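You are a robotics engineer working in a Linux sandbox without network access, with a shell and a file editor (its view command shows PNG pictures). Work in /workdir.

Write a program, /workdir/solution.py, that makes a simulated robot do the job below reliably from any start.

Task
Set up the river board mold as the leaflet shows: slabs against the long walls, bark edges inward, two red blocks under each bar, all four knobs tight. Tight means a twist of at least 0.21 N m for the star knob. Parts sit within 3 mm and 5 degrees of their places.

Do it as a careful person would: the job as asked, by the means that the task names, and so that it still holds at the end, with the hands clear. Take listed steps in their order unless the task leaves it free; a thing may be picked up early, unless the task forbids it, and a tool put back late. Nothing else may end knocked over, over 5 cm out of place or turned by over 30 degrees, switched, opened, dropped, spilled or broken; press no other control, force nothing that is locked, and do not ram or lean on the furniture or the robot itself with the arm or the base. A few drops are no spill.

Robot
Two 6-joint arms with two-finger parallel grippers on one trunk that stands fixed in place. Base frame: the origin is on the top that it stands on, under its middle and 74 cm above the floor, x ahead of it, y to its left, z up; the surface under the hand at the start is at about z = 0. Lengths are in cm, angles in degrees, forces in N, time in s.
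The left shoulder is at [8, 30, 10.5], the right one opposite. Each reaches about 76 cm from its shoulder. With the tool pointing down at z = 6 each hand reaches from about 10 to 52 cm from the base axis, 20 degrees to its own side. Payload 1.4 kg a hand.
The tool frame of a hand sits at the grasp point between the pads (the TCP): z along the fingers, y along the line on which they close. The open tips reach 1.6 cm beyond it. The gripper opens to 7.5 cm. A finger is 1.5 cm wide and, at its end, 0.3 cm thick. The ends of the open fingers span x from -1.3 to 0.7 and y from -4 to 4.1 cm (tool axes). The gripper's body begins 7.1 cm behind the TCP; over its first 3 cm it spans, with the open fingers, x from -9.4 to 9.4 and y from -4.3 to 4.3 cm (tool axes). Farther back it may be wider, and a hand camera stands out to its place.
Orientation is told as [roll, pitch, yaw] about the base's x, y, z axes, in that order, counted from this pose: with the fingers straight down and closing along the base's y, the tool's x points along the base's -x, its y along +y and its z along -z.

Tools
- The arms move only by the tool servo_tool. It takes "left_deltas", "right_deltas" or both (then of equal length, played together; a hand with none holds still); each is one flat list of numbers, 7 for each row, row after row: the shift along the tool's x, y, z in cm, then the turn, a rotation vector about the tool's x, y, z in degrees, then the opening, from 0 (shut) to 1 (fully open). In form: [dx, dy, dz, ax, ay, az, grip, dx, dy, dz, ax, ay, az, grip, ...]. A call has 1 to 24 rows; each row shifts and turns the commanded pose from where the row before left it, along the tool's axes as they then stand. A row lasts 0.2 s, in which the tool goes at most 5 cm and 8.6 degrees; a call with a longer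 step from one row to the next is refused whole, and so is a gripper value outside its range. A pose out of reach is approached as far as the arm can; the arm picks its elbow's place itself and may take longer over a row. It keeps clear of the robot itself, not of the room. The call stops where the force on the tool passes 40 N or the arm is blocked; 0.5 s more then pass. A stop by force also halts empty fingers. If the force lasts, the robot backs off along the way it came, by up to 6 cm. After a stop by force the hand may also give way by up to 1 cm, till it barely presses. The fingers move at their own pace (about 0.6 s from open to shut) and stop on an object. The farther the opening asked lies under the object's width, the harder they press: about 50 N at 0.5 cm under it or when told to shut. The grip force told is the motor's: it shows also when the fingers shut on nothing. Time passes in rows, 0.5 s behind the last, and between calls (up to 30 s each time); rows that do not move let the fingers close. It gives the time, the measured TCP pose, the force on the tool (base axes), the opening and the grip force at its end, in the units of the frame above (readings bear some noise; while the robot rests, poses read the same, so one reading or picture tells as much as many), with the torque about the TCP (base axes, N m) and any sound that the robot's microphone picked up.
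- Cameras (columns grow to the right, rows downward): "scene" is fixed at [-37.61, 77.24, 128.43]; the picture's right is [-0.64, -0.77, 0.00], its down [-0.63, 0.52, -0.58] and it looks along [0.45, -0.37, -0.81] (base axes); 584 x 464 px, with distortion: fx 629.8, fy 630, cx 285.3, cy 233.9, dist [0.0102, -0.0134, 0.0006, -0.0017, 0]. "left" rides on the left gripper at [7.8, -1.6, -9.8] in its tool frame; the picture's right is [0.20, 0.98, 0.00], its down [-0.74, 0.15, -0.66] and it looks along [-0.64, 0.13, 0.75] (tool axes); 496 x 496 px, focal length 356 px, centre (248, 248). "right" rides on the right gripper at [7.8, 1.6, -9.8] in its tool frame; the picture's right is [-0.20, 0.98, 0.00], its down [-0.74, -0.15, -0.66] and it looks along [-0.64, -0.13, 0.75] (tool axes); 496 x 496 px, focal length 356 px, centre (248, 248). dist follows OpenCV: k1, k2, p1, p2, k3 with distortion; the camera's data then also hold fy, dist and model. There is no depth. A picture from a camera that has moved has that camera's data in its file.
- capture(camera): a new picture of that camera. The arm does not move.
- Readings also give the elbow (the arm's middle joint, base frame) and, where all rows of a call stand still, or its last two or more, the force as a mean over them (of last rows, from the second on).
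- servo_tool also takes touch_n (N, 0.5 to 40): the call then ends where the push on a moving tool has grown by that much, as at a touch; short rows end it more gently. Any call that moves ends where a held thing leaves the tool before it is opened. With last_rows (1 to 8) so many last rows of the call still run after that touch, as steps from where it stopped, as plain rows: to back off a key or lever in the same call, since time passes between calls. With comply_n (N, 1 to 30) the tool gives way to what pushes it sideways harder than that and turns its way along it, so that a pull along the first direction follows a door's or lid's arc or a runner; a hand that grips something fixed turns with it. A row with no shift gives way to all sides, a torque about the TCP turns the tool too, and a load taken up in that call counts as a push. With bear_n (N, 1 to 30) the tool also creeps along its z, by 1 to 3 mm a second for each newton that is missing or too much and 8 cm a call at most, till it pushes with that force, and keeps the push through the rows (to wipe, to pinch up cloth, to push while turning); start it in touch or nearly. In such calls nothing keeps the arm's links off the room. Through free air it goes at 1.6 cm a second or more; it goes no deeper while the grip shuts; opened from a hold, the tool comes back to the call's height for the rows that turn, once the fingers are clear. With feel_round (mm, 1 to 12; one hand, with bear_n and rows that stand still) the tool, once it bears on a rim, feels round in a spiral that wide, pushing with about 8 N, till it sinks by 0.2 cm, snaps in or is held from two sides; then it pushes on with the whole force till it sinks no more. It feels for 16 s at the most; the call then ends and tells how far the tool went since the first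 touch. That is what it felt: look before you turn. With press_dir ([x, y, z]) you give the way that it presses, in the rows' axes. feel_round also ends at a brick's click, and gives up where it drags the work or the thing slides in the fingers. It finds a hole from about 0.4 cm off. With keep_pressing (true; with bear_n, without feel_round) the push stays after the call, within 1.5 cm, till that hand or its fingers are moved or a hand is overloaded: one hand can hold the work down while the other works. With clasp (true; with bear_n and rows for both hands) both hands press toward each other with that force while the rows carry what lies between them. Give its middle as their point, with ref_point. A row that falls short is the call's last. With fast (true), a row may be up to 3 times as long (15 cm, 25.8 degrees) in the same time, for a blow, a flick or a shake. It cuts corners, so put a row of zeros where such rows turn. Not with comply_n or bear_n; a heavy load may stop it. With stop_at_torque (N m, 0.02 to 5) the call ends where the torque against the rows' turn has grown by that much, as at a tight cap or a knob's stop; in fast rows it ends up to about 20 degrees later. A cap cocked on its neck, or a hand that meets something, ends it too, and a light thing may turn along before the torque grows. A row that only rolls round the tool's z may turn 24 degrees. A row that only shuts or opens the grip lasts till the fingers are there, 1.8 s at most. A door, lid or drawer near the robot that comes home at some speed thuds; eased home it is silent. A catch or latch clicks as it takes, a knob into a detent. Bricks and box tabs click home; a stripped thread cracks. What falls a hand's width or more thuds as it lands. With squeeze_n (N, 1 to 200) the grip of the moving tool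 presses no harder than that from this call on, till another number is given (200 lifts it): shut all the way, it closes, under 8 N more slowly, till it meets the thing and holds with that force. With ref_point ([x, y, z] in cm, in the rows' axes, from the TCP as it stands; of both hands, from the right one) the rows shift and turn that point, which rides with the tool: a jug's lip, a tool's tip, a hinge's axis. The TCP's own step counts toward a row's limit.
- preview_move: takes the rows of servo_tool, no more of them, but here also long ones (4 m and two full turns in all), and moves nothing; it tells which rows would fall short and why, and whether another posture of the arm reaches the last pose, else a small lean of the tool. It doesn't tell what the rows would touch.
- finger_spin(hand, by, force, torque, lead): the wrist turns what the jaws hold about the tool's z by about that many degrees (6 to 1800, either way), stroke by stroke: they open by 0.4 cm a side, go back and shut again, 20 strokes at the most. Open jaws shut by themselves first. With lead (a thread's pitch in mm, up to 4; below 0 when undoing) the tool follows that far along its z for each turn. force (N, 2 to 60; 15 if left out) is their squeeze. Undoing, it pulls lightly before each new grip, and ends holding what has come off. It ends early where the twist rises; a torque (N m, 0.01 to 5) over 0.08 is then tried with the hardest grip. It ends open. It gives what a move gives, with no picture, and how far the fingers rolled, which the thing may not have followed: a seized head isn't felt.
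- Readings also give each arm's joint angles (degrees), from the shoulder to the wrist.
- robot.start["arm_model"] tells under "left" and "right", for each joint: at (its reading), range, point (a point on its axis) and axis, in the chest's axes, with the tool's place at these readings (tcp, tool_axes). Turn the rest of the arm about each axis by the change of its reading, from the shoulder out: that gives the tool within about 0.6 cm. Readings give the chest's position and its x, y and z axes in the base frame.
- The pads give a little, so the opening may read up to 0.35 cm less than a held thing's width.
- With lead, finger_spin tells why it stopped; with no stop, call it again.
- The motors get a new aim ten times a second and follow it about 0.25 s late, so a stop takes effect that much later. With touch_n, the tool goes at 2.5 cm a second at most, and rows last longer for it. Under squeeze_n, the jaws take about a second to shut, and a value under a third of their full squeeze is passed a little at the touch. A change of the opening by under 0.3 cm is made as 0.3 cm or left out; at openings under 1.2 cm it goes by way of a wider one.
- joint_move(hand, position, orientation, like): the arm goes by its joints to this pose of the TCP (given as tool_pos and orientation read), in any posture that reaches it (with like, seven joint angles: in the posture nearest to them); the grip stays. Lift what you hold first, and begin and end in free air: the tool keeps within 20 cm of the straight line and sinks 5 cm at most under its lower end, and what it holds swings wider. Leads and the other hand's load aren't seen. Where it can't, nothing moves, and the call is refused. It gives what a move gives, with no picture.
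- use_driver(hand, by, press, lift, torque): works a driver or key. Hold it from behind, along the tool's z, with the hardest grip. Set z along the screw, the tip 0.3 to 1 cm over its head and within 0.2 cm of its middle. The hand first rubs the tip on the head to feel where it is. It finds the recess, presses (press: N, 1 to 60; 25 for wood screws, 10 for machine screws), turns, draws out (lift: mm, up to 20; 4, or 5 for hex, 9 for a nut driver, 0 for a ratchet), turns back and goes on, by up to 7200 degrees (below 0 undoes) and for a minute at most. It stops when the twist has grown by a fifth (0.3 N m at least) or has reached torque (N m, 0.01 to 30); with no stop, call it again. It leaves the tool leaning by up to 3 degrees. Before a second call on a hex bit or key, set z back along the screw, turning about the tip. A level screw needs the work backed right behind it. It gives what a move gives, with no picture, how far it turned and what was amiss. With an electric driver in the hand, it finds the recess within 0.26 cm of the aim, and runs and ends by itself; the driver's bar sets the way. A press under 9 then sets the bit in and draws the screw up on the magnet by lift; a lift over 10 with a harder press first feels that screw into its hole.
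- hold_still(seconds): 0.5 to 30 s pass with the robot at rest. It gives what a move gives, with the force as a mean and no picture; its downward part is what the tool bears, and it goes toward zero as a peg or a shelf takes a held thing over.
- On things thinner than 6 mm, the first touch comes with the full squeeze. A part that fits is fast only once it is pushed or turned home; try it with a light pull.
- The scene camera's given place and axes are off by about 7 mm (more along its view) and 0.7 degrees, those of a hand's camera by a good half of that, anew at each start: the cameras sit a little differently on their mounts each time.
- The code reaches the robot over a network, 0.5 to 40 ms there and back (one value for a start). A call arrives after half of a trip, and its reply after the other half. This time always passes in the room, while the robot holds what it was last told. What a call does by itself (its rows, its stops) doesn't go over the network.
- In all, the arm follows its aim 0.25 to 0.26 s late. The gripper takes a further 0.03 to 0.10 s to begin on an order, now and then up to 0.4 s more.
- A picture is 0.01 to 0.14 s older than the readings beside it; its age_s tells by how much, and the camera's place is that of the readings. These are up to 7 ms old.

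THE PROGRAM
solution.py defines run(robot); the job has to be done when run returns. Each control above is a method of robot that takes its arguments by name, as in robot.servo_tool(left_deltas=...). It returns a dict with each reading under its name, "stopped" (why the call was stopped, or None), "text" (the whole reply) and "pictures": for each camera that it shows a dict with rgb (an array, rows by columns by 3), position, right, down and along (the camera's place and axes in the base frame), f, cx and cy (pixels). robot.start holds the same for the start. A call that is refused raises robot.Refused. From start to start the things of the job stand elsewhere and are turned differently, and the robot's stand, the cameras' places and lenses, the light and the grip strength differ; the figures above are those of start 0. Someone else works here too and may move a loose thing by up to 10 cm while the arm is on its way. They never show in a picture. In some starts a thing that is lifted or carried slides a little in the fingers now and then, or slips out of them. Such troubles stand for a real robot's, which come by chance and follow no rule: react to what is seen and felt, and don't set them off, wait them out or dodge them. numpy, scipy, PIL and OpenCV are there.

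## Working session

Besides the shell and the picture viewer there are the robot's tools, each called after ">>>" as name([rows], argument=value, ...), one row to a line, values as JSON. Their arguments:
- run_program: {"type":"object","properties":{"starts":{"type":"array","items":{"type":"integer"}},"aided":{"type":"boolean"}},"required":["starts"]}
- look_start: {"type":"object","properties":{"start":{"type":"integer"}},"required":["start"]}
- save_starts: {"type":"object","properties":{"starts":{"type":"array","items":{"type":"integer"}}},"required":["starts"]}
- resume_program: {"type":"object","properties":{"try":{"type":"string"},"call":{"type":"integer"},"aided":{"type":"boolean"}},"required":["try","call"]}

Start 0 reads:
time_s: 0.0
left_tool_pos: [39.66, 29.51, 12.84]
left_orientation: [-0.6, 0.4, 0.0]
left_ft_force: [0.0, 0.2, 0.1]
left_ft_torque: [0.01, 0.0, 0.0]
left_grip_width: 7.5
left_grasp_force: 0.1
left_joint angles: [0.5, 24.9, 0.0, 73.4, 82.1, 89.4, 0.5]
left_elbow: [19.09, 29.89, 34.38]
right_tool_pos: [39.6, -29.6, 12.44]
right_orientation: [0.4, 1.0, -0.2]
right_ft_force: [0.4, -0.1, 0.6]
right_ft_torque: [0.0, -0.01, 0.02]
right_grip_width: 7.5
right_grasp_force: 0.0
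right_joint angles: [0.4, 25.3, 0.0, 73.8, 81.9, 89.5, 0.6]
right_elbow: [19.3, -29.91, 34.41]
chest position: [-0.01, 0.01, 10.48]
chest axes: [[1.0, 0.0, 0.0], [0.0, 1.0, 0.0], [0.0, 0.0, 1.0]]
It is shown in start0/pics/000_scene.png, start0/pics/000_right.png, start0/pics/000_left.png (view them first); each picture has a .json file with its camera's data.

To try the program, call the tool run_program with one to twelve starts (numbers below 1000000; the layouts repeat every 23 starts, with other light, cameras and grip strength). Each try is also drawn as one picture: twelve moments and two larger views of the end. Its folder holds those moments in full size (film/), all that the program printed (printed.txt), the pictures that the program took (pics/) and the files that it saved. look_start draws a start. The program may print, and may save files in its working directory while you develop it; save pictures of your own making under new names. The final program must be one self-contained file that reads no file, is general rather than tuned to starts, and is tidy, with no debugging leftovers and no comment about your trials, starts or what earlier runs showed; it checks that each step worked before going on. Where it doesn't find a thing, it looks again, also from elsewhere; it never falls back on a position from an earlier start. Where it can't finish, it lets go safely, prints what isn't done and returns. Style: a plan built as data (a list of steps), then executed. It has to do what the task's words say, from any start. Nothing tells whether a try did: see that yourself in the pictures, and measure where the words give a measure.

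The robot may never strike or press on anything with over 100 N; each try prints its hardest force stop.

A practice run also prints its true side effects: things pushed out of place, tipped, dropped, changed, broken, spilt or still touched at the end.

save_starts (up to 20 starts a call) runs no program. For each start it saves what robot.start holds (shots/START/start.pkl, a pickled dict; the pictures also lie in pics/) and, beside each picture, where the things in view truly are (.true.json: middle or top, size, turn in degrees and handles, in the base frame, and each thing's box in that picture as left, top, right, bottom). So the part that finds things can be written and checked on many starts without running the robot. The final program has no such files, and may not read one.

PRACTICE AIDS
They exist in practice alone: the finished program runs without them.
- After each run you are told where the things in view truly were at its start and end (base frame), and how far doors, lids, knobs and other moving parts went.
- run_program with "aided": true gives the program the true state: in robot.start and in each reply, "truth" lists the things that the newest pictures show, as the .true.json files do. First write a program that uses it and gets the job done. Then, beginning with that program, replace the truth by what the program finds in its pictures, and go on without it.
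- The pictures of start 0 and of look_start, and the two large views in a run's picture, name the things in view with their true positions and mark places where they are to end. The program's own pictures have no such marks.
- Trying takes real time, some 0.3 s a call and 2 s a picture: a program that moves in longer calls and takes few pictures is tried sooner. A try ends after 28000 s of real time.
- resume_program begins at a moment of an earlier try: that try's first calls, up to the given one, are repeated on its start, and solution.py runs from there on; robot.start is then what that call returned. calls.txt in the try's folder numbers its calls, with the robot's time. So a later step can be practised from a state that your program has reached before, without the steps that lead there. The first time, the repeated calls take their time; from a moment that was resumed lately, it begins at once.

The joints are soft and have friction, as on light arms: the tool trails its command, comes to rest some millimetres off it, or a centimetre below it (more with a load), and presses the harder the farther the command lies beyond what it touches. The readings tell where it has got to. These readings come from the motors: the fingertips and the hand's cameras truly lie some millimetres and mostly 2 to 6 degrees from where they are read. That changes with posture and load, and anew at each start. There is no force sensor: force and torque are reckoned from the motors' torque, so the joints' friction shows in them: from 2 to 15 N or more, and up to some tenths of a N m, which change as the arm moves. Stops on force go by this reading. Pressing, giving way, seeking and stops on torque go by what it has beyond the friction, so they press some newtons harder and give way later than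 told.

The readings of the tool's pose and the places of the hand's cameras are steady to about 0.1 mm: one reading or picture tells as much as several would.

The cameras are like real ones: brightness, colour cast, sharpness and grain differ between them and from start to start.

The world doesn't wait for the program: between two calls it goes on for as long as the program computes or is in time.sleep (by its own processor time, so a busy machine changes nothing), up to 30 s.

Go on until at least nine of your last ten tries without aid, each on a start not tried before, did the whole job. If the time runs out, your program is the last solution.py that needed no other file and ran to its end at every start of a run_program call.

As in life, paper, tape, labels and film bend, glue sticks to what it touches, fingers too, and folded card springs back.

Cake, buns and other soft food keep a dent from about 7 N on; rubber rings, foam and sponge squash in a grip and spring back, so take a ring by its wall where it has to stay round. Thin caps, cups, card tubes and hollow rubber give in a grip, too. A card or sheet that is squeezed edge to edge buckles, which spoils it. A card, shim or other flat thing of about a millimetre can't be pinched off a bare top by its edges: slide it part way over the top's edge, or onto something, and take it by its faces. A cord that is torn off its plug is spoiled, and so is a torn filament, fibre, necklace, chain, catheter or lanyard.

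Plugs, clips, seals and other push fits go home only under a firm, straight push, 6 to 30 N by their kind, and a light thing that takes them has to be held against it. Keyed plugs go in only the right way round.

```bash
cd /workdir; ls -laR . | head -50; cat start0/pics/*.json; nproc; free -g; python3 -V
```

```text
.:
total 16
drwxr-xr-x  4 agent agent 4096 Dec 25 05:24 .
drwxr-xr-x 22 root  root  4096 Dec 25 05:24 ..
drwxr-xr-x  2 agent agent 4096 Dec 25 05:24 pics
drwxr-xr-x  3 agent agent 4096 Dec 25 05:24 start0

./pics:
total 8
drwxr-xr-x 2 agent agent 4096 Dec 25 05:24 .
drwxr-xr-x 4 agent agent 4096 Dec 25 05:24 ..

./start0:
total 12
drwxr-xr-x 3 agent agent 4096 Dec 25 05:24 .
drwxr-xr-x 4 agent agent 4096 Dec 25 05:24 ..
drwxr-xr-x 2 agent agent 4096 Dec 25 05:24 pics

./start0/pics:
total 1048
drwxr-xr-x 2 agent agent   4096 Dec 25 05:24 .
drwxr-xr-x 3 agent agent   4096 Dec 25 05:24 ..
-rw-r--r-- 1 agent agent    193 Jan  1  1970 000_left.json
-rw-r--r-- 1 agent agent 297625 Jan  1  1970 000_left.png
-rw-r--r-- 1 agent agent    197 Jan  1  1970 000_right.json
-rw-r--r-- 1 agent agent 311765 Jan  1  1970 000_right.png
-rw-r--r-- 1 agent agent    277 Jan  1  1970 000_scene.json
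-rw-r--r-- 1 agent agent 437796 Jan  1  1970 000_scene.png
{"position": [31.9, 28.0, 22.71], "right": [-0.204, 0.9789, -0.0073], "down": [0.7428, 0.1596, 0.6503], "along": [0.6378, 0.1272, -0.7597], "f": 356.5, "cx": 248.0, "cy": 248.0, "age_s": 0.026}{"position": [32.01, -28.04, 22.31], "right": [0.2053, 0.9787, 0.0053], "down": [0.7493, -0.1606, 0.6424], "along": [0.6296, -0.1279, -0.7663], "f": 356.5, "cx": 248.0, "cy": 248.0, "age_s": 0.047}{"position": [-37.61, 77.24, 128.43], "right": [-0.6367, -0.7711, 0.0], "down": [-0.6278, 0.5183, -0.5806], "along": [0.4478, -0.3697, -0.8142], "f": 629.8, "cx": 285.3, "cy": 233.9, "fy": 630.0, "dist": [0.0102, -0.0134, 0.0006, -0.0017, 0], "model": "radial", "age_s": 0.073}2
               total        used        free      shared  buff/cache   available
Mem:               3           0           3           0           0           3
Swap:              0           0           0
Python 3.13.15
```

View /workdir/start0/pics/000_scene.png

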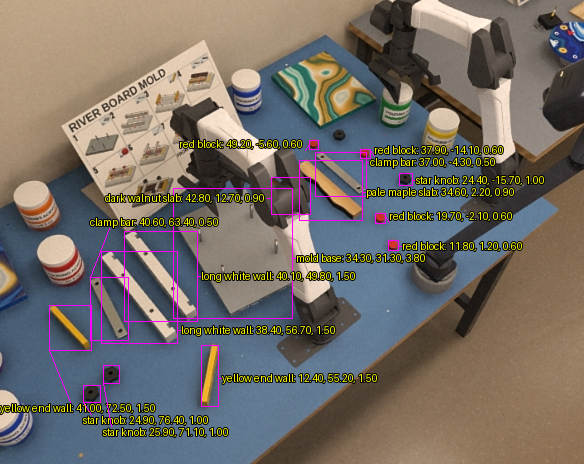

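View /workdir/start0/pics/000_right.png

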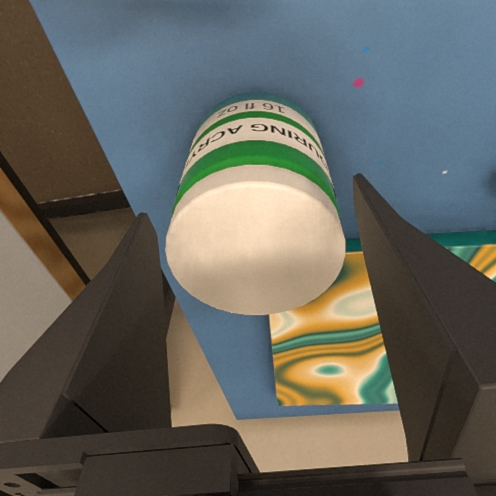

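View /workdir/start0/pics/000_left.png

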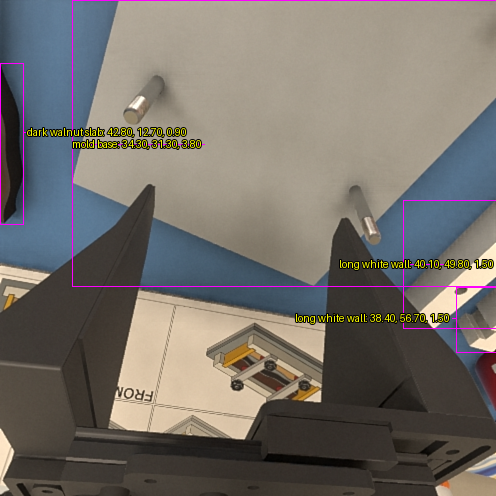

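>>> save_starts(starts=[0,1,2,3,4,5,6,7,8,9,10,11])

```text
shots/0: start.pkl, pics/000_scene.true.json, pics/000_right.true.json, pics/000_left.true.json
shots/1: start.pkl, pics/000_scene.true.json, pics/000_right.true.json, pics/000_left.true.json
shots/2: start.pkl, pics/000_scene.true.json, pics/000_right.true.json, pics/000_left.true.json
shots/3: start.pkl, pics/000_scene.true.json, pics/000_right.true.json, pics/000_left.true.json
shots/4: start.pkl, pics/000_scene.true.json, pics/000_right.true.json, pics/000_left.true.json
shots/5: start.pkl, pics/000_scene.true.json, pics/000_right.true.json, pics/000_left.true.json
shots/6: start.pkl, pics/000_scene.true.json, pics/000_right.true.json, pics/000_left.true.json
shots/7: start.pkl, pics/000_scene.true.json, pics/000_right.true.json, pics/000_left.true.json
shots/8: start.pkl, pics/000_scene.true.json, pics/000_right.true.json, pics/000_left.true.json
shots/9: start.pkl, pics/000_scene.true.json, pics/000_right.true.json, pics/000_left.true.json
shots/10: start.pkl, pics/000_scene.true.json, pics/000_right.true.json, pics/000_left.true.json
shots/11: start.pkl, pics/000_scene.true.json, pics/000_right.true.json, pics/000_left.true.json
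```

>>> look_start(start=1)

```text
time_s: 0.0
left_tool_pos: [39.62, 29.52, 12.98]
left_orientation: [-0.4, 0.6, 0.1]
left_ft_force: [0.8, -0.4, 0.3]
left_ft_torque: [0.01, 0.0, -0.01]
left_grip_width: 7.5
left_grasp_force: 0.0
left_joint angles: [0.5, 25.0, 0.0, 73.0, 82.6, 89.6, 0.6]
left_elbow: [19.21, 29.91, 34.4]
right_tool_pos: [39.29, -29.59, 12.62]
right_orientation: [0.4, 1.7, -0.2]
right_ft_force: [-0.1, 0.6, -0.5]
right_ft_torque: [0.02, 0.02, 0.01]
right_grip_width: 7.5
right_grasp_force: 0.1
right_joint angles: [0.4, 25.2, 0.0, 73.7, 82.7, 89.6, 0.6]
right_elbow: [19.2, -29.89, 34.4]
chest position: [0.0, 0.01, 10.51]
chest axes: [[1.0, 0.0, 0.0], [0.0, 1.0, 0.0], [0.0, 0.0, 1.0]]
pictures: runs/002_start1/pics/000_scene.png, runs/002_start1/pics/000_right.png, runs/002_start1/pics/000_left.png
```

```bash
cd /workdir; ls -R shots/0 runs; cat shots/0/pics/000_scene.true.json; echo; python3 -c "
import pickle
d=pickle.load(open('shots/0/start.pkl','rb'))
for k,v in d.items():
    if k=='pictures':
        for c,p in v.items(): print(c,{a:(b if a!='rgb' else b.shape) for a,b in p.items()})
    else: print(k,':',v)
"
```

```text
runs:
002_start1

runs/002_start1:
pics

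runs/002_start1/pics:
000_left.json
000_left.png
000_right.json
000_right.png
000_scene.json
000_scene.png

shots/0:
pics
start.pkl

shots/0/pics:
000_left.json
000_left.png
000_left.true.json
000_right.json
000_right.png
000_right.true.json
000_scene.json
000_scene.png
000_scene.true.json
{"time_s": 0.0, "things": [{"name": "mold base", "centre": [34.3, 31.3, 3.8], "size": [30.0, 20.0, 7.6], "yaw": -9.0, "tilt": 0, "foot_top_z": [0.0, 7.6], "box": [173, 188, 292, 318]}, {"name": "long white wall", "centre": [40.1, 49.8, 1.5], "size": [27.0, 2.6, 3.0], "yaw": -1.0, "tilt": 0, "foot_top_z": [0.0, 3.0], "box": [124, 231, 197, 321]}, {"name": "yellow end wall", "centre": [12.4, 55.2, 1.5], "size": [1.2, 12.6, 3.0], "yaw": -136.0, "tilt": 0, "foot_top_z": [0.0, 3.0], "box": [201, 345, 218, 406]}, {"name": "clamp bar", "centre": [40.6, 63.4, 0.5], "size": [2.2, 17.0, 1.0], "yaw": -98.0, "tilt": 0, "foot_top_z": [0.0, 1.0], "box": [90, 277, 128, 340]}, {"name": "long white wall", "centre": [38.4, 56.7, 1.5], "size": [27.0, 2.6, 3.0], "yaw": 0.0, "tilt": 0, "foot_top_z": [0.0, 3.0], "box": [101, 251, 177, 343]}, {"name": "yellow end wall", "centre": [41.0, 72.5, 1.5], "size": [1.2, 12.6, 3.0], "yaw": -83.0, "tilt": 0, "foot_top_z": [0.0, 3.0], "box": [49, 305, 91, 350]}, {"name": "clamp bar", "centre": [37.0, -4.3, 0.5], "size": [2.2, 17.0, 1.0], "yaw": 91.0, "tilt": 0, "foot_top_z": [0.0, 1.0], "box": [315, 152, 366, 196]}, {"name": "dark walnut slab", "centre": [42.8, 12.7, 0.9], "size": [21.4, 4.2, 1.8], "yaw": -178.0, "tilt": 0, "foot_top_z": [0.0, 1.8], "box": [271, 177, 310, 214]}, {"name": "pale maple slab", "centre": [34.6, 2.2, 0.9], "size": [21.4, 4.3, 1.8], "yaw": -179.0, "tilt": 0, "foot_top_z": [0.0, 1.8], "box": [299, 160, 362, 220]}, {"name": "red block", "centre":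 [11.8, 1.2, 0.6], "size": [2.4, 2.4, 1.2], "yaw": -50.0, "tilt": 0, "foot_top_z": [0.0, 1.2], "box": [388, 240, 398, 250]}, {"name": "red block", "centre": [19.7, -2.1, 0.6], "size": [2.4, 2.4, 1.2], "yaw": 27.0, "tilt": 0, "foot_top_z": [0.0, 1.2], "box": [375, 213, 385, 223]}, {"name": "red block", "centre": [37.9, -14.1, 0.6], "size": [2.4, 2.4, 1.2], "yaw": -108.0, "tilt": 0, "foot_top_z": [0.0, 1.2], "box": [360, 149, 370, 158]}, {"name": "red block", "centre": [49.2, -5.6, 0.6], "size": [2.4, 2.4, 1.2], "yaw": -107.0, "tilt": 0, "foot_top_z": [0.0, 1.2], "box": [309, 140, 318, 149]}, {"name": "star knob", "centre": [24.9, 76.4, 1.0], "size": [3.1, 3.1, 1.9], "yaw": 14.0, "tilt": 0, "foot_top_z": [0.0, 1.9], "box": [83, 385, 100, 402]}, {"name": "star knob", "centre": [25.9, 71.1, 1.0], "size": [3.1, 3.1, 1.9], "yaw": 168.0, "tilt": 0, "foot_top_z": [0.0, 1.9], "box": [103, 365, 119, 383]}, {"name": "star knob", "centre": [24.4, -15.7, 1.0], "size": [3.1, 3.1, 1.9], "yaw": -61.0, "tilt": 0, "foot_top_z": [0.0, 1.9], "box": [399, 173, 412, 185]}]}
stopped : None
text : time_s: 0.0
left_tool_pos: [39.66, 29.51, 12.84]
left_orientation: [-0.6, 0.4, 0.0]
left_ft_force: [0.0, 0.2, 0.1]
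left_ft_torque: [0.01, 0.0, 0.0]
left_grip_width: 7.5
left_grasp_force: 0.1
left_joint angles: [0.5, 24.9, 0.0, 73.4, 82.1, 89.4, 0.5]
left_elbow: [19.09, 29.89, 34.38]
right_tool_pos: [39.6, -29.6, 12.44]
right_orientation: [0.4, 1.0, -0.2]
right_ft_force: [0.4, -0.1, 0.6]
right_ft_torque: [0.0, -0.01, 0.02]
right_grip_width: 7.5
right_grasp_force: 0.0
right_joint angles: [0.4, 25.3, 0.0, 73.8, 81.9, 89.5, 0.6]
right_elbow: [19.3, -29.91, 34.41]
chest position: [-0.01, 0.01, 10.48]
chest axes: [[1.0, 0.0, 0.0], [0.0, 1.0, 0.0], [0.0, 0.0, 1.0]]
time_s : 0.0
left_tool_pos : [39.66, 29.51, 12.84]
left_orientation : [-0.6, 0.4, 0.0]
left_ft_force : [0.0, 0.2, 0.1]
left_ft_torque : [0.01, 0.0, 0.0]
left_grip_width : 7.5
left_grasp_force : 0.1
left_joint angles : [0.5, 24.9, 0.0, 73.4, 82.1, 89.4, 0.5]
left_elbow : [19.09, 29.89, 34.38]
right_tool_pos : [39.6, -29.6, 12.44]
right_orientation : [0.4, 1.0, -0.2]
right_ft_force : [0.4, -0.1, 0.6]
right_ft_torque : [0.0, -0.01, 0.02]
right_grip_width : 7.5
right_grasp_force : 0.0
right_joint angles : [0.4, 25.3, 0.0, 73.8, 81.9, 89.5, 0.6]
right_elbow : [19.3, -29.91, 34.41]
chest position : [-0.01, 0.01, 10.48]
chest axes : [[1.0, 0.0, 0.0], [0.0, 1.0, 0.0], [0.0, 0.0, 1.0]]
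scene {'position': array([-37.61,  77.24, 128.43]), 'right': array([-0.6367, -0.7711,  0.    ]), 'down': array([-0.6278,  0.5183, -0.5806]), 'along': array([ 0.4478, -0.3697, -0.8142]), 'f': 629.8, 'cx': 285.3, 'cy': 233.9, 'fy': 630.0, 'dist': array([ 0.0102, -0.0134,  0.0006, -0.0017,  0.    ]), 'model': 'radial', 'age_s': 0.073, 'rgb': (464, 584, 3)}
right {'position': array([ 32.01, -28.04,  22.31]), 'right': array([0.2053, 0.9787, 0.0053]), 'down': array([ 0.7493, -0.1606,  0.6424]), 'along': array([ 0.6296, -0.1279, -0.7663]), 'f': 356.5, 'cx': 248.0, 'cy': 248.0, 'age_s': 0.047, 'rgb': (496, 496, 3)}
left {'position': array([31.9 , 28.  , 22.71]), 'right': array([-0.204 ,  0.9789, -0.0073]), 'down': array([0.7428, 0.1596, 0.6503]), 'along': array([ 0.6378,  0.1272, -0.7597]), 'f': 356.5, 'cx': 248.0, 'cy': 248.0, 'age_s': 0.026, 'rgb': (496, 496, 3)}
arm_model : {'left': {'at': [0.5, 24.94, 0.0, 73.38, 82.12, 89.44, 0.48], 'range': [[-148.0, 173.0], [-88.0, 118.0], [0.0, 0.0], [2.0, 175.0], [-88.0, 88.0], [2.0, 178.0], [-118.0, 118.0]], 'point': [[6.0, 30.0, -4.09], [8.0, 29.98, 0.0], [8.0, 29.98, 0.0], [19.13, 29.88, 23.94], [44.24, 29.66, 26.33], [48.13, 29.63, 18.9], [44.16, 29.63, 15.4]], 'axis': [[0.0, 0.0, -1.0], [0.0087, 1.0, 0.0], [0.0, 0.0, 0.0], [0.0087, 1.0, 0.0], [0.0087, 1.0, 0.0], [0.9999, -0.0087, -0.0076], [0.0077, 0.0097, 0.9999]], 'slides': [False, False, False, False, False, False, False], 'tcp': [39.65, 29.51, 2.34], 'tool_axes': [[-1.0, 0.0003, 0.0077], [0.0002, 1.0, -0.0097], [-0.0077, -0.0097, -0.9999]]}, 'right': {'at': [0.39, 25.33, 0.0, 73.79, 81.91, 89.54, 0.6], 'range': [[-148.0, 173.0], [-88.0, 118.0], [0.0, 0.0], [2.0, 175.0], [-88.0, 88.0], [2.0, 178.0], [-118.0, 118.0]], 'point': [[6.0, -30.0, -4.09], [8.0, -29.98, 0.0], [8.0, -29.98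, 0.0], [19.29, -29.91, 23.87], [44.43, -29.73, 25.91], [48.25, -29.71, 18.44], [44.24, -29.71, 14.98]], 'axis': [[0.0, 0.0, 1.0], [-0.0068, 1.0, 0.0], [0.0, 0.0, 0.0], [-0.0068, 1.0, 0.0], [-0.0068, 1.0, 0.0], [-0.9998, -0.0068, 0.0179], [-0.0179, 0.0078, -0.9998]], 'slides': [False, False, False, False, False, False, False], 'tcp': [39.6, -29.59, 1.96], 'tool_axes': [[-0.9998, 0.0036, 0.018], [0.0037, 1.0, 0.0078], [-0.0179, 0.0078, -0.9998]]}}
```

View /workdir/runs/002_start1/pics/000_scene.png

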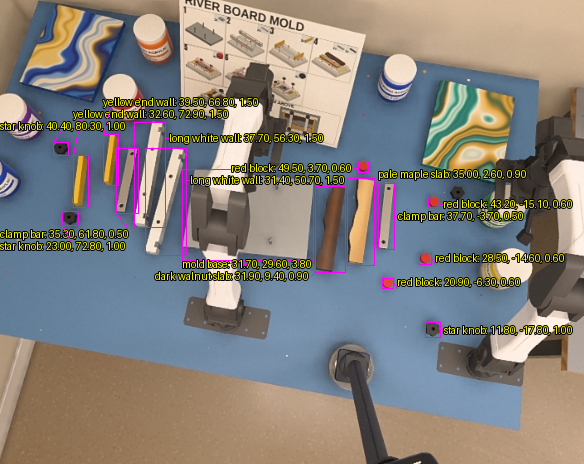

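```bash
cd /workdir; mkdir -p view; python3 -c "
import pickle,numpy as np
from PIL import Image
ims=[]
for s in range(12):
    d=pickle.load(open(f'shots/{s}/start.pkl','rb'))
    p=d['pictures']['scene']; print(s,p['position'],p['along'],p['f'],p['rgb'].shape,p['dist'], d['left_tool_pos'], d['right_tool_pos'])
    ims.append(p['rgb'])
for k in range(2):
    W=Image.new('RGB',(640*3,480*2))
    for i in range(6):
        W.paste(Image.fromarray(ims[k*6+i]),(640*(i%3),480*(i//3)))
    W.save(f'view/scenes{k}.png')
"
```

```text
0 [-37.61  77.24 128.43] [ 0.4478 -0.3697 -0.8142] 629.8 (464, 584, 3) [ 0.0102 -0.0134  0.0006 -0.0017  0.    ] [39.66, 29.51, 12.84] [39.6, -29.6, 12.44]
1 [ -1.88  15.51 118.79] [ 0.2499  0.049  -0.967 ] 494.2 (464, 584, 3) [ 0.0102 -0.0134  0.0006 -0.0017  0.    ] [39.62, 29.52, 12.98] [39.29, -29.59, 12.62]
2 [  3.48  39.85 118.52] [ 0.1982 -0.1356 -0.9707] 461.3 (464, 584, 3) [ 0.0102 -0.0134  0.0006 -0.0017  0.    ] [39.74, 29.54, 12.34] [39.56, -29.53, 12.54]
3 [-11.78 -26.41  98.83] [ 0.378   0.4216 -0.8242] 470.6 (464, 584, 3) [ 0.0102 -0.0134  0.0006 -0.0017  0.    ] [39.74, 29.52, 12.61] [39.66, -29.59, 12.47]
4 [-16.78 -11.42 102.13] [ 0.4005  0.3167 -0.8598] 512.0 (464, 584, 3) [ 0.0102 -0.0134  0.0006 -0.0017  0.    ] [39.8, 29.56, 10.88] [39.79, -29.61, 12.52]
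5 [ -3.03   9.58 121.49] [ 0.2685  0.117  -0.9561] 490.3 (464, 584, 3) [ 0.0102 -0.0134  0.0006 -0.0017  0.    ] [39.69, 29.55, 12.77] [39.63, -29.55, 12.42]
6 [-36.56 -39.21  75.87] [ 0.5818  0.5338 -0.6136] 574.9 (464, 584, 3) [ 0.0102 -0.0134  0.0006 -0.0017  0.    ] [39.68, 29.56, 12.72] [39.54, -29.59, 12.97]
7 [  7.76  25.4  118.1 ] [ 0.2103 -0.0246 -0.9773] 503.7 (464, 584, 3) [ 0.0102 -0.0134  0.0006 -0.0017  0.    ] [39.55, 29.55, 12.19] [39.65, -29.59, 12.51]
8 [-20.14 -26.04  99.31] [ 0.4032  0.4136 -0.8163] 508.0 (464, 584, 3) [ 0.0102 -0.0134  0.0006 -0.0017  0.    ] [39.7, 29.6, 12.44] [39.69, -29.55, 12.43]
9 [-25.89  29.59 147.97] [ 0.379  -0.0112 -0.9253] 615.2 (464, 584, 3) [ 0.0102 -0.0134  0.0006 -0.0017  0.    ] [39.63, 29.53, 12.15] [39.71, -29.57, 12.46]
10 [-46.77  68.69 125.37] [ 0.5307 -0.2645 -0.8052] 629.8 (464, 584, 3) [ 0.0102 -0.0134  0.0006 -0.0017  0.    ] [39.67, 29.56, 12.45] [39.76, -29.54, 12.43]
11 [-13.91   5.4  152.92] [ 0.2397  0.0904 -0.9666] 629.8 (464, 584, 3) [ 0.0102 -0.0134  0.0006 -0.0017  0.    ] [39.85, 29.58, 11.75] [39.73, -29.59, 12.96]
```

View /workdir/view/scenes0.png

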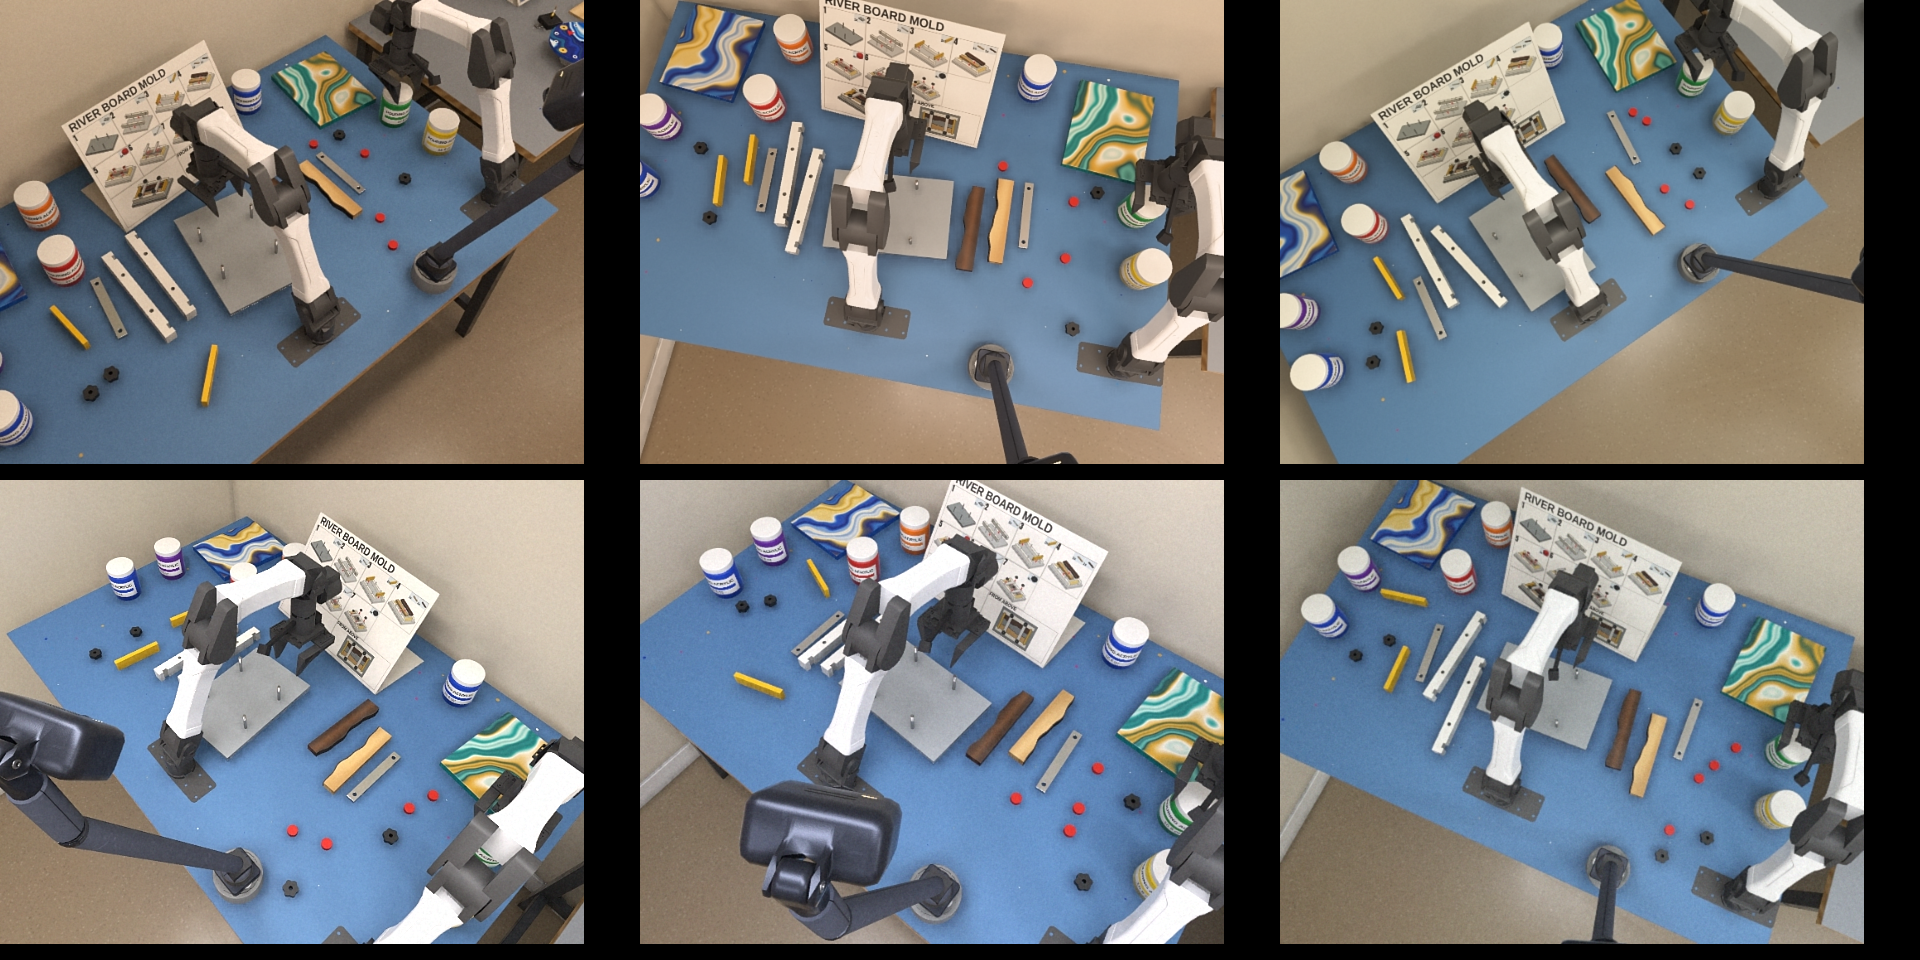

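View /workdir/view/scenes1.png

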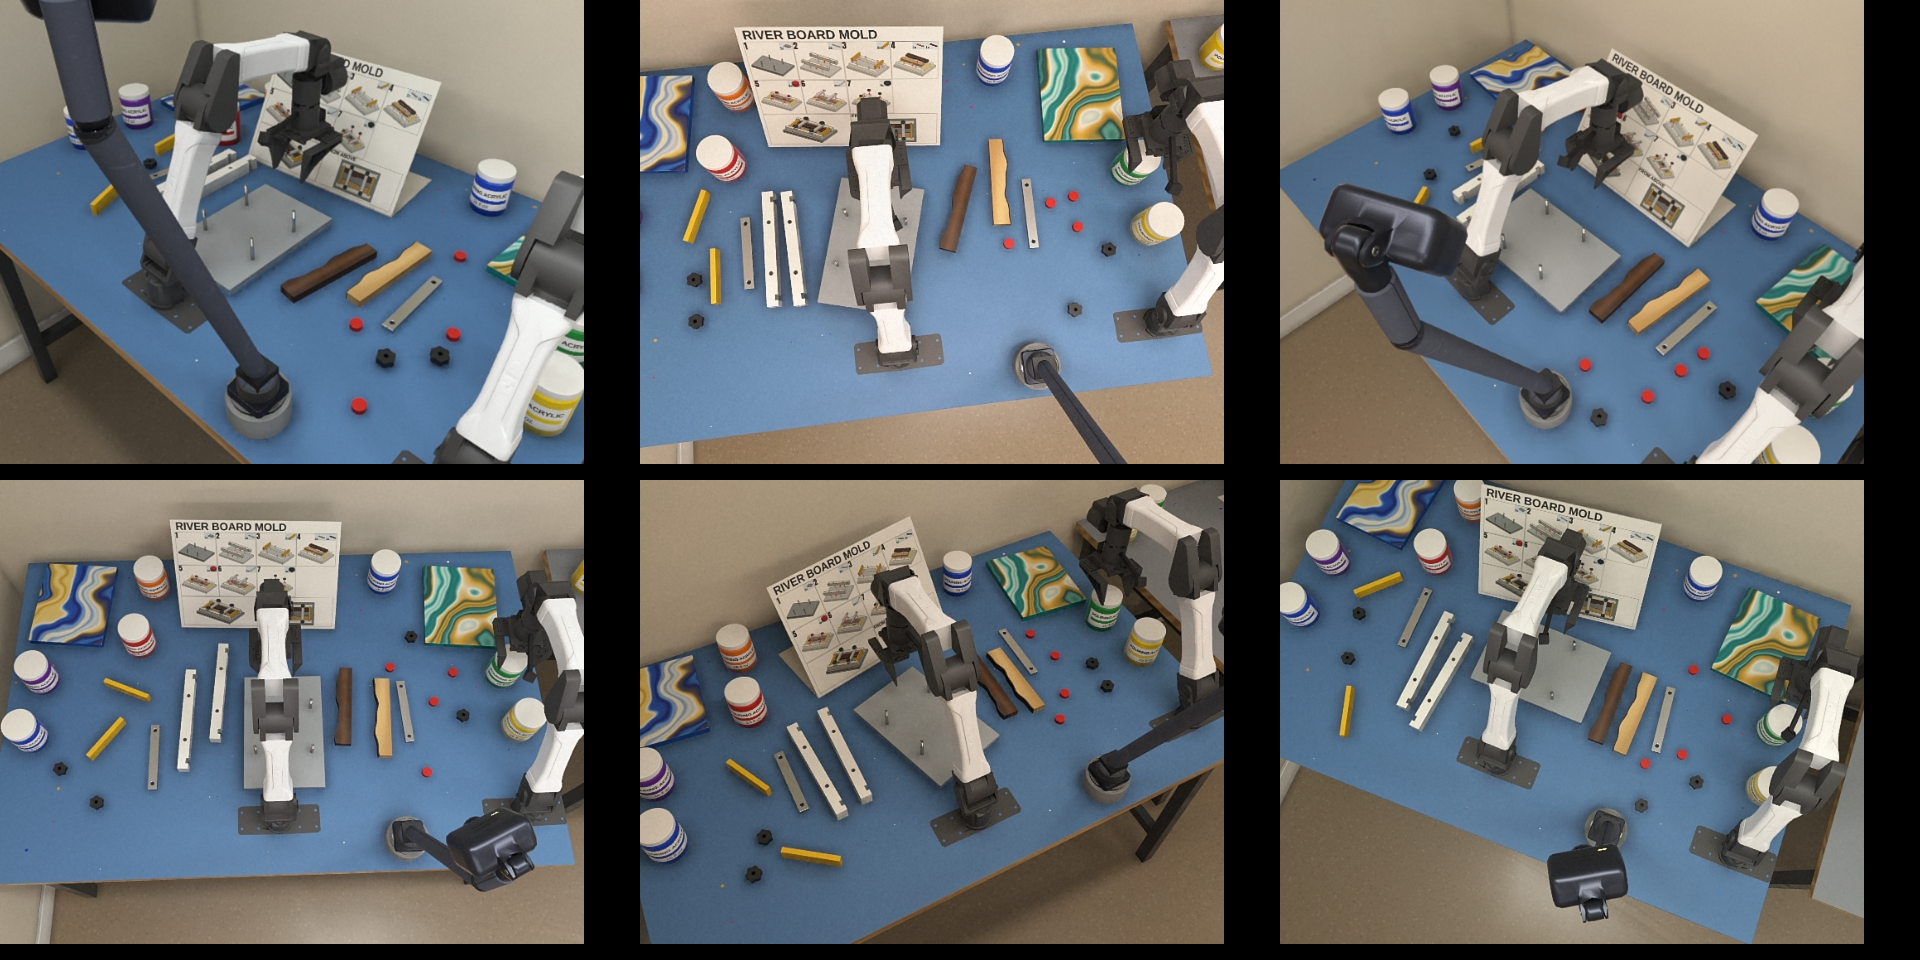

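>>> save_starts(starts=[12,13,14,15,16,17,18,19,20,21,22])

```text
shots/12: start.pkl, pics/000_scene.true.json, pics/000_right.true.json, pics/000_left.true.json
shots/13: start.pkl, pics/000_scene.true.json, pics/000_right.true.json, pics/000_left.true.json
shots/14: start.pkl, pics/000_scene.true.json, pics/000_right.true.json, pics/000_left.true.json
shots/15: start.pkl, pics/000_scene.true.json, pics/000_right.true.json, pics/000_left.true.json
shots/16: start.pkl, pics/000_scene.true.json, pics/000_right.true.json, pics/000_left.true.json
shots/17: start.pkl, pics/000_scene.true.json, pics/000_right.true.json, pics/000_left.true.json
shots/18: start.pkl, pics/000_scene.true.json, pics/000_right.true.json, pics/000_left.true.json
shots/19: start.pkl, pics/000_scene.true.json, pics/000_right.true.json, pics/000_left.true.json
shots/20: start.pkl, pics/000_scene.true.json, pics/000_right.true.json, pics/000_left.true.json
shots/21: start.pkl, pics/000_scene.true.json, pics/000_right.true.json, pics/000_left.true.json
shots/22: start.pkl, pics/000_scene.true.json, pics/000_right.true.json, pics/000_left.true.json
```

```bash
cd /workdir; python3 -c "
import json,collections
al=collections.defaultdict(list)
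for s in range(23):
    seen={}
    for c in ['scene','left','right']:
        t=json.load(open(f'shots/{s}/pics/000_{c}.true.json'))
        for th in t['things']:
            seen[(th['name'],tuple(th['centre']))]=th
    for th in seen.values(): al[th['name']].append((s,th))
for n,l in al.items():
    print(n,len(l),set(tuple(t['size']) for s,t in l), set(k for s,t in l for k in t))
    print('  ',' '.join(f\"{s}:({t['centre'][0]:.0f},{t['centre'][1]:.0f},{t['yaw']:.0f})\" for s,t in l))
"
```

```text
mold base 23 {(30.0, 20.0, 7.6)} {'centre', 'tilt', 'foot_top_z', 'name', 'yaw', 'size'}
   0:(34,31,-9) 1:(32,30,-86) 2:(28,33,1) 3:(29,35,-175) 4:(32,31,-94) 5:(33,31,-88) 6:(29,31,179) 7:(31,34,-15) 8:(24,27,-87) 9:(28,28,179) 10:(32,29,-162) 11:(32,29,-92) 12:(32,23,-1) 13:(34,23,-14) 14:(36,35,-2) 15:(32,25,173) 16:(34,32,19) 17:(32,27,166) 18:(32,30,2) 19:(34,30,79) 20:(38,31,-88) 21:(32,28,-178) 22:(34,25,2)
long white wall 46 {(27.0, 2.6, 3.0)} {'centre', 'tilt', 'foot_top_z', 'name', 'yaw', 'size'}
   0:(40,50,-1) 0:(38,57,0) 1:(31,51,-1) 1:(38,56,5) 2:(32,50,10) 2:(39,58,-3) 3:(34,50,2) 3:(30,56,1) 4:(38,51,-3) 4:(36,57,-3) 5:(22,50,3) 5:(34,57,-5) 6:(36,51,-1) 6:(35,56,0) 7:(33,52,3) 7:(33,57,0) 8:(28,46,2) 8:(32,53,-1) 9:(40,44,-4) 9:(32,53,-3) 10:(33,50,0) 10:(32,57,4) 11:(20,51,174) 11:(23,57,-2) 12:(28,41,-3) 12:(25,47,0) 13:(35,40,0) 13:(32,45,-2) 14:(29,50,0) 14:(37,56,-3) 15:(35,42,-2) 15:(35,46,0) 16:(34,51,-1) 16:(34,57,5) 17:(23,49,-1) 17:(31,55,-4) 18:(31,44,2) 18:(33,52,4) 19:(34,51,1) 19:(34,56,-178) 20:(36,52,-3) 20:(35,56,0) 21:(34,42,1) 21:(30,49,-5) 22:(30,46,25) 22:(26,57,-1)
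yellow end wall 46 {(1.2, 12.6, 3.0)} {'centre', 'tilt', 'foot_top_z', 'name', 'yaw', 'size'}
   0:(12,55,-136) 0:(41,72,-83) 1:(33,73,-81) 1:(40,67,-82) 2:(21,74,74) 2:(41,68,-88) 3:(17,66,84) 3:(37,69,-99) 4:(12,61,-165) 4:(46,74,156) 5:(24,69,-85) 5:(44,78,10) 6:(18,65,-67) 6:(44,74,-84) 7:(28,70,-91) 7:(43,74,-111) 8:(9,57,-59) 8:(38,64,-95) 9:(28,73,52) 9:(41,69,-24) 10:(13,66,-36) 10:(37,72,-63) 11:(4,69,-72) 11:(38,77,-134) 12:(13,57,-46) 12:(41,71,178) 13:(23,65,110) 13:(46,64,-19) 14:(25,70,-93) 14:(45,76,-54) 15:(16,50,-165) 15:(44,59,-90) 16:(34,72,85) 16:(47,76,175) 17:(36,73,-85) 17:(42,67,-90) 18:(6,48,-38) 18:(35,68,19) 19:(11,65,-53) 19:(36,77,-6) 20:(38,60,-89) 20:(46,73,-162) 21:(9,64,96) 21:(37,66,24) 22:(9,69,177) 22:(38,78,175)
clamp bar 45 {(2.2, 17.0, 1.0)} {'box', 'centre', 'tilt', 'foot_top_z', 'name', 'yaw', 'size'}
   0:(41,63,-98) 0:(37,-4,91) 1:(35,62,-86) 1:(38,-4,-88) 2:(29,64,-96) 2:(40,-5,-99) 3:(38,-3,-88) 4:(32,62,-91) 4:(39,-4,-88) 5:(32,64,-81) 5:(40,-6,-90) 6:(37,63,79) 6:(35,-5,-90) 7:(33,63,-89) 7:(35,-5,-92) 8:(35,59,-98) 8:(32,-9,-94) 9:(23,61,-90) 9:(33,-4,-87) 10:(32,64,-89) 10:(43,-4,-91) 11:(33,65,-90) 11:(31,-4,-84) 12:(31,58,-102) 12:(37,-8,-87) 13:(29,51,-97) 13:(42,-15,111) 14:(34,63,-84) 14:(42,-4,-80) 15:(37,54,92) 15:(38,-14,-84) 16:(35,62,-90) 16:(32,-4,75) 17:(36,62,-83) 17:(37,-3,-91) 18:(31,57,-92) 18:(34,-10,-91) 19:(36,63,-91) 19:(38,-5,-83) 20:(32,65,-92) 20:(42,-4,-98) 21:(23,56,-83) 21:(40,-5,-88) 22:(34,64,-89) 22:(32,-8,73)
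dark walnut slab 23 {(21.4, 4.2, 1.8)} {'centre', 'tilt', 'foot_top_z', 'name', 'yaw', 'size'}
   0:(43,13,-178) 1:(32,9,-180) 2:(35,16,-176) 3:(43,11,-1) 4:(38,11,179) 5:(33,9,-173) 6:(32,11,169) 7:(38,12,158) 8:(31,6,-179) 9:(35,12,175) 10:(36,9,180) 11:(30,10,-180) 12:(42,7,171) 13:(42,2,169) 14:(35,16,-172) 15:(34,4,-169) 16:(33,11,179) 17:(36,10,178) 18:(24,5,5) 19:(32,9,-180) 20:(35,11,-178) 21:(38,12,-175) 22:(34,10,-178)
pale maple slab 23 {(21.4, 4.3, 1.8)} {'centre', 'tilt', 'foot_top_z', 'name', 'yaw', 'size'}
   0:(35,2,-179) 1:(35,3,180) 2:(23,3,2) 3:(38,3,-177) 4:(44,3,-3) 5:(29,1,-176) 6:(39,2,174) 7:(44,2,-5) 8:(34,-2,173) 9:(32,3,177) 10:(35,2,-179) 11:(30,3,178) 12:(35,-2,180) 13:(27,-7,179) 14:(29,4,0) 15:(46,-6,176) 16:(35,3,-177) 17:(30,3,-178) 18:(27,-2,180) 19:(31,2,180) 20:(41,3,-179) 21:(34,2,-172) 22:(42,1,168)
red block 90 {(2.4, 2.4, 1.2)} {'box', 'centre', 'tilt', 'foot_top_z', 'name', 'yaw', 'size'}
   0:(12,1,-50) 0:(20,-2,27) 0:(38,-14,-108) 0:(49,-6,-107) 1:(21,-6,102) 1:(28,-15,-113) 1:(50,4,85) 1:(43,-15,-48) 2:(22,-5,-102) 2:(14,-8,38) 2:(40,-13,-112) 2:(45,-11,176) 3:(18,-7,156) 3:(15,0,121) 3:(38,-13,-56) 3:(45,-15,-164) 4:(26,-2,-117) 4:(27,-14,-79) 4:(32,-13,-64) 4:(43,-12,-31) 5:(14,-11,-78) 5:(29,-13,52) 5:(33,-16,13) 5:(40,-19,-4) 6:(10,-11,24) 6:(33,-15,-88) 6:(24,-1,-168) 6:(52,-5,-71) 7:(28,2,49) 7:(30,-15,-51) 7:(37,-10,-77) 7:(38,-16,-33) 8:(11,0,49) 8:(15,-13,-117) 8:(24,-14,-89) 8:(30,-15,93) 9:(17,-7,161) 9:(36,-11,-80) 9:(46,-1,118) 9:(44,-17,62) 10:(20,-1,142) 10:(26,-7,-114) 10:(37,-12,102) 10:(47,-10,-108) 11:(19,-4,-92) 11:(24,-11,123) 11:(36,-19,76) 11:(46,-7,-37) 12:(12,-15,-106) 12:(24,-17,-99) 12:(46,-14,-74) 12:(50,-5,95) 13:(10,-17,141) 13:(29,-20,-146) 14:(8,-1,-107) 14:(20,-8,-70) 14:(26,-2,-29) 14:(31,-6,-173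) 15:(14,-24,143) 15:(22,-10,-80) 15:(21,-22,19) 15:(35,-20,-116) 16:(12,4,17) 16:(37,-15,-102) 16:(28,-13,-68) 16:(50,1,-111) 17:(10,-5,-107) 17:(18,-4,-121) 17:(49,-3,98) 17:(58,-6,164) 18:(5,-8,-161) 18:(17,-10,-95) 18:(37,-23,115) 18:(54,-2,21) 19:(13,-2,-139) 19:(26,-3,-72) 19:(33,-14,-58) 19:(41,-15,17) 20:(22,-2,173) 20:(31,-9,-104) 20:(45,-11,-110) 20:(26,-0,-52) 21:(21,-11,84) 21:(16,-1,-74) 21:(33,-13,89) 21:(54,-3,-38) 22:(22,-1,-96) 22:(20,-6,122) 22:(37,-20,-162) 22:(31,-20,116)
star knob 71 {(3.1, 3.1, 1.9)} {'box', 'centre', 'tilt', 'foot_top_z', 'name', 'yaw', 'size'}
   0:(25,76,14) 0:(26,71,168) 0:(24,-16,-61) 1:(23,73,-83) 1:(40,80,66) 1:(12,-18,-79) 2:(24,82,168) 2:(31,77,39) 2:(20,-16,147) 3:(8,74,150) 3:(21,74,62) 3:(6,-9,159) 3:(30,-15,-156) 4:(32,79,-167) 4:(26,83,-138) 4:(19,-21,154) 5:(23,82,48) 5:(31,76,0) 5:(8,-11,-120) 6:(32,69,162) 6:(20,-9,-7) 6:(27,-16,123) 7:(28,75,-27) 7:(19,74,-156) 7:(11,-11,-162) 8:(18,65,163) 8:(33,74,98) 8:(5,-9,-62) 9:(11,74,-29) 9:(20,84,135) 9:(31,-18,-102) 10:(21,73,-96) 10:(14,78,118) 10:(22,-17,156) 11:(17,76,-165) 11:(29,78,178) 11:(9,-6,55) 12:(23,65,-67) 12:(34,72,-11) 12:(21,-24,-39) 13:(22,72,56) 13:(36,57,-172) 13:(26,-29,-138) 13:(36,-31,143) 14:(31,79,-148) 14:(9,-12,-17) 14:(44,-20,-26) 15:(33,72,146) 15:(32,62,88) 15:(37,-28,-103) 16:(22,75,-158) 16:(30,79,-58) 16:(25,-18,97) 17:(5,66,110) 17:(42,78,101) 17:(28,-17,-125) 18:(5,68,-169) 18:(19,63,-97) 18:(19,-22,46) 19:(22,70,172) 19:(26,78,172) 19:(19,-13,102) 20:(20,77,101) 20:(28,80,170) 20:(16,-20,-176) 21:(16,76,-75) 21:(29,82,-136) 21:(9,-14,-148) 22:(24,72,114) 22:(30,74,-102) 22:(20,-20,-30)
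green paint jar 1 {(8.2, 8.2, 10.2)} {'box', 'centre', 'tilt', 'foot_top_z', 'name', 'yaw', 'size'}
   13:(43,-40,-96)
```

```bash
cd /workdir; cat > solution.py <<'EOF'
import numpy as np, pickle, time
from scipy.spatial.transform import Rotation as Rot
from PIL import Image
def run(robot):
    print(sorted(k for k in dir(robot) if not k.startswith('_')))
    i=0
    for pos,ori in [([36,36,24],[0,-5,0]),([36,24,24],[0,-5,0]),([44,38,34],[0,-5,0]),([44,24,34],[0,-5,0]),([46,38,22],[0,-10,0]),([46,24,22],[0,-10,0]), ([30,30,36],[0,-10,0])]:
        try:
            r=robot.joint_move(hand='left',position=pos,orientation=ori)
            print(r['text'])
        except robot.Refused as e:
            print('refused',e); continue
        r=robot.capture(camera='left')
        if i==0: print(r['text'], r.keys())
        Image.fromarray(r['pictures']['left']['rgb']).save(f'leaf{i}.png'); i+=1
    r=robot.servo_tool(left_deltas=[0,0,0,0,0,0,1]*2); print(r['text'], r['pictures'].keys())
    r=robot.servo_tool(left_deltas=[0,0,0,0,0,0,1]*2); print(r['text'])
    r=robot.servo_tool(left_deltas=[0,0,1,0,0,0,1]*2); print(r['text'])
    r=robot.preview_move(left_deltas=[0,0,1,0,0,0,1]*2); print(r)
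EOF
```

```text
(no output)
```

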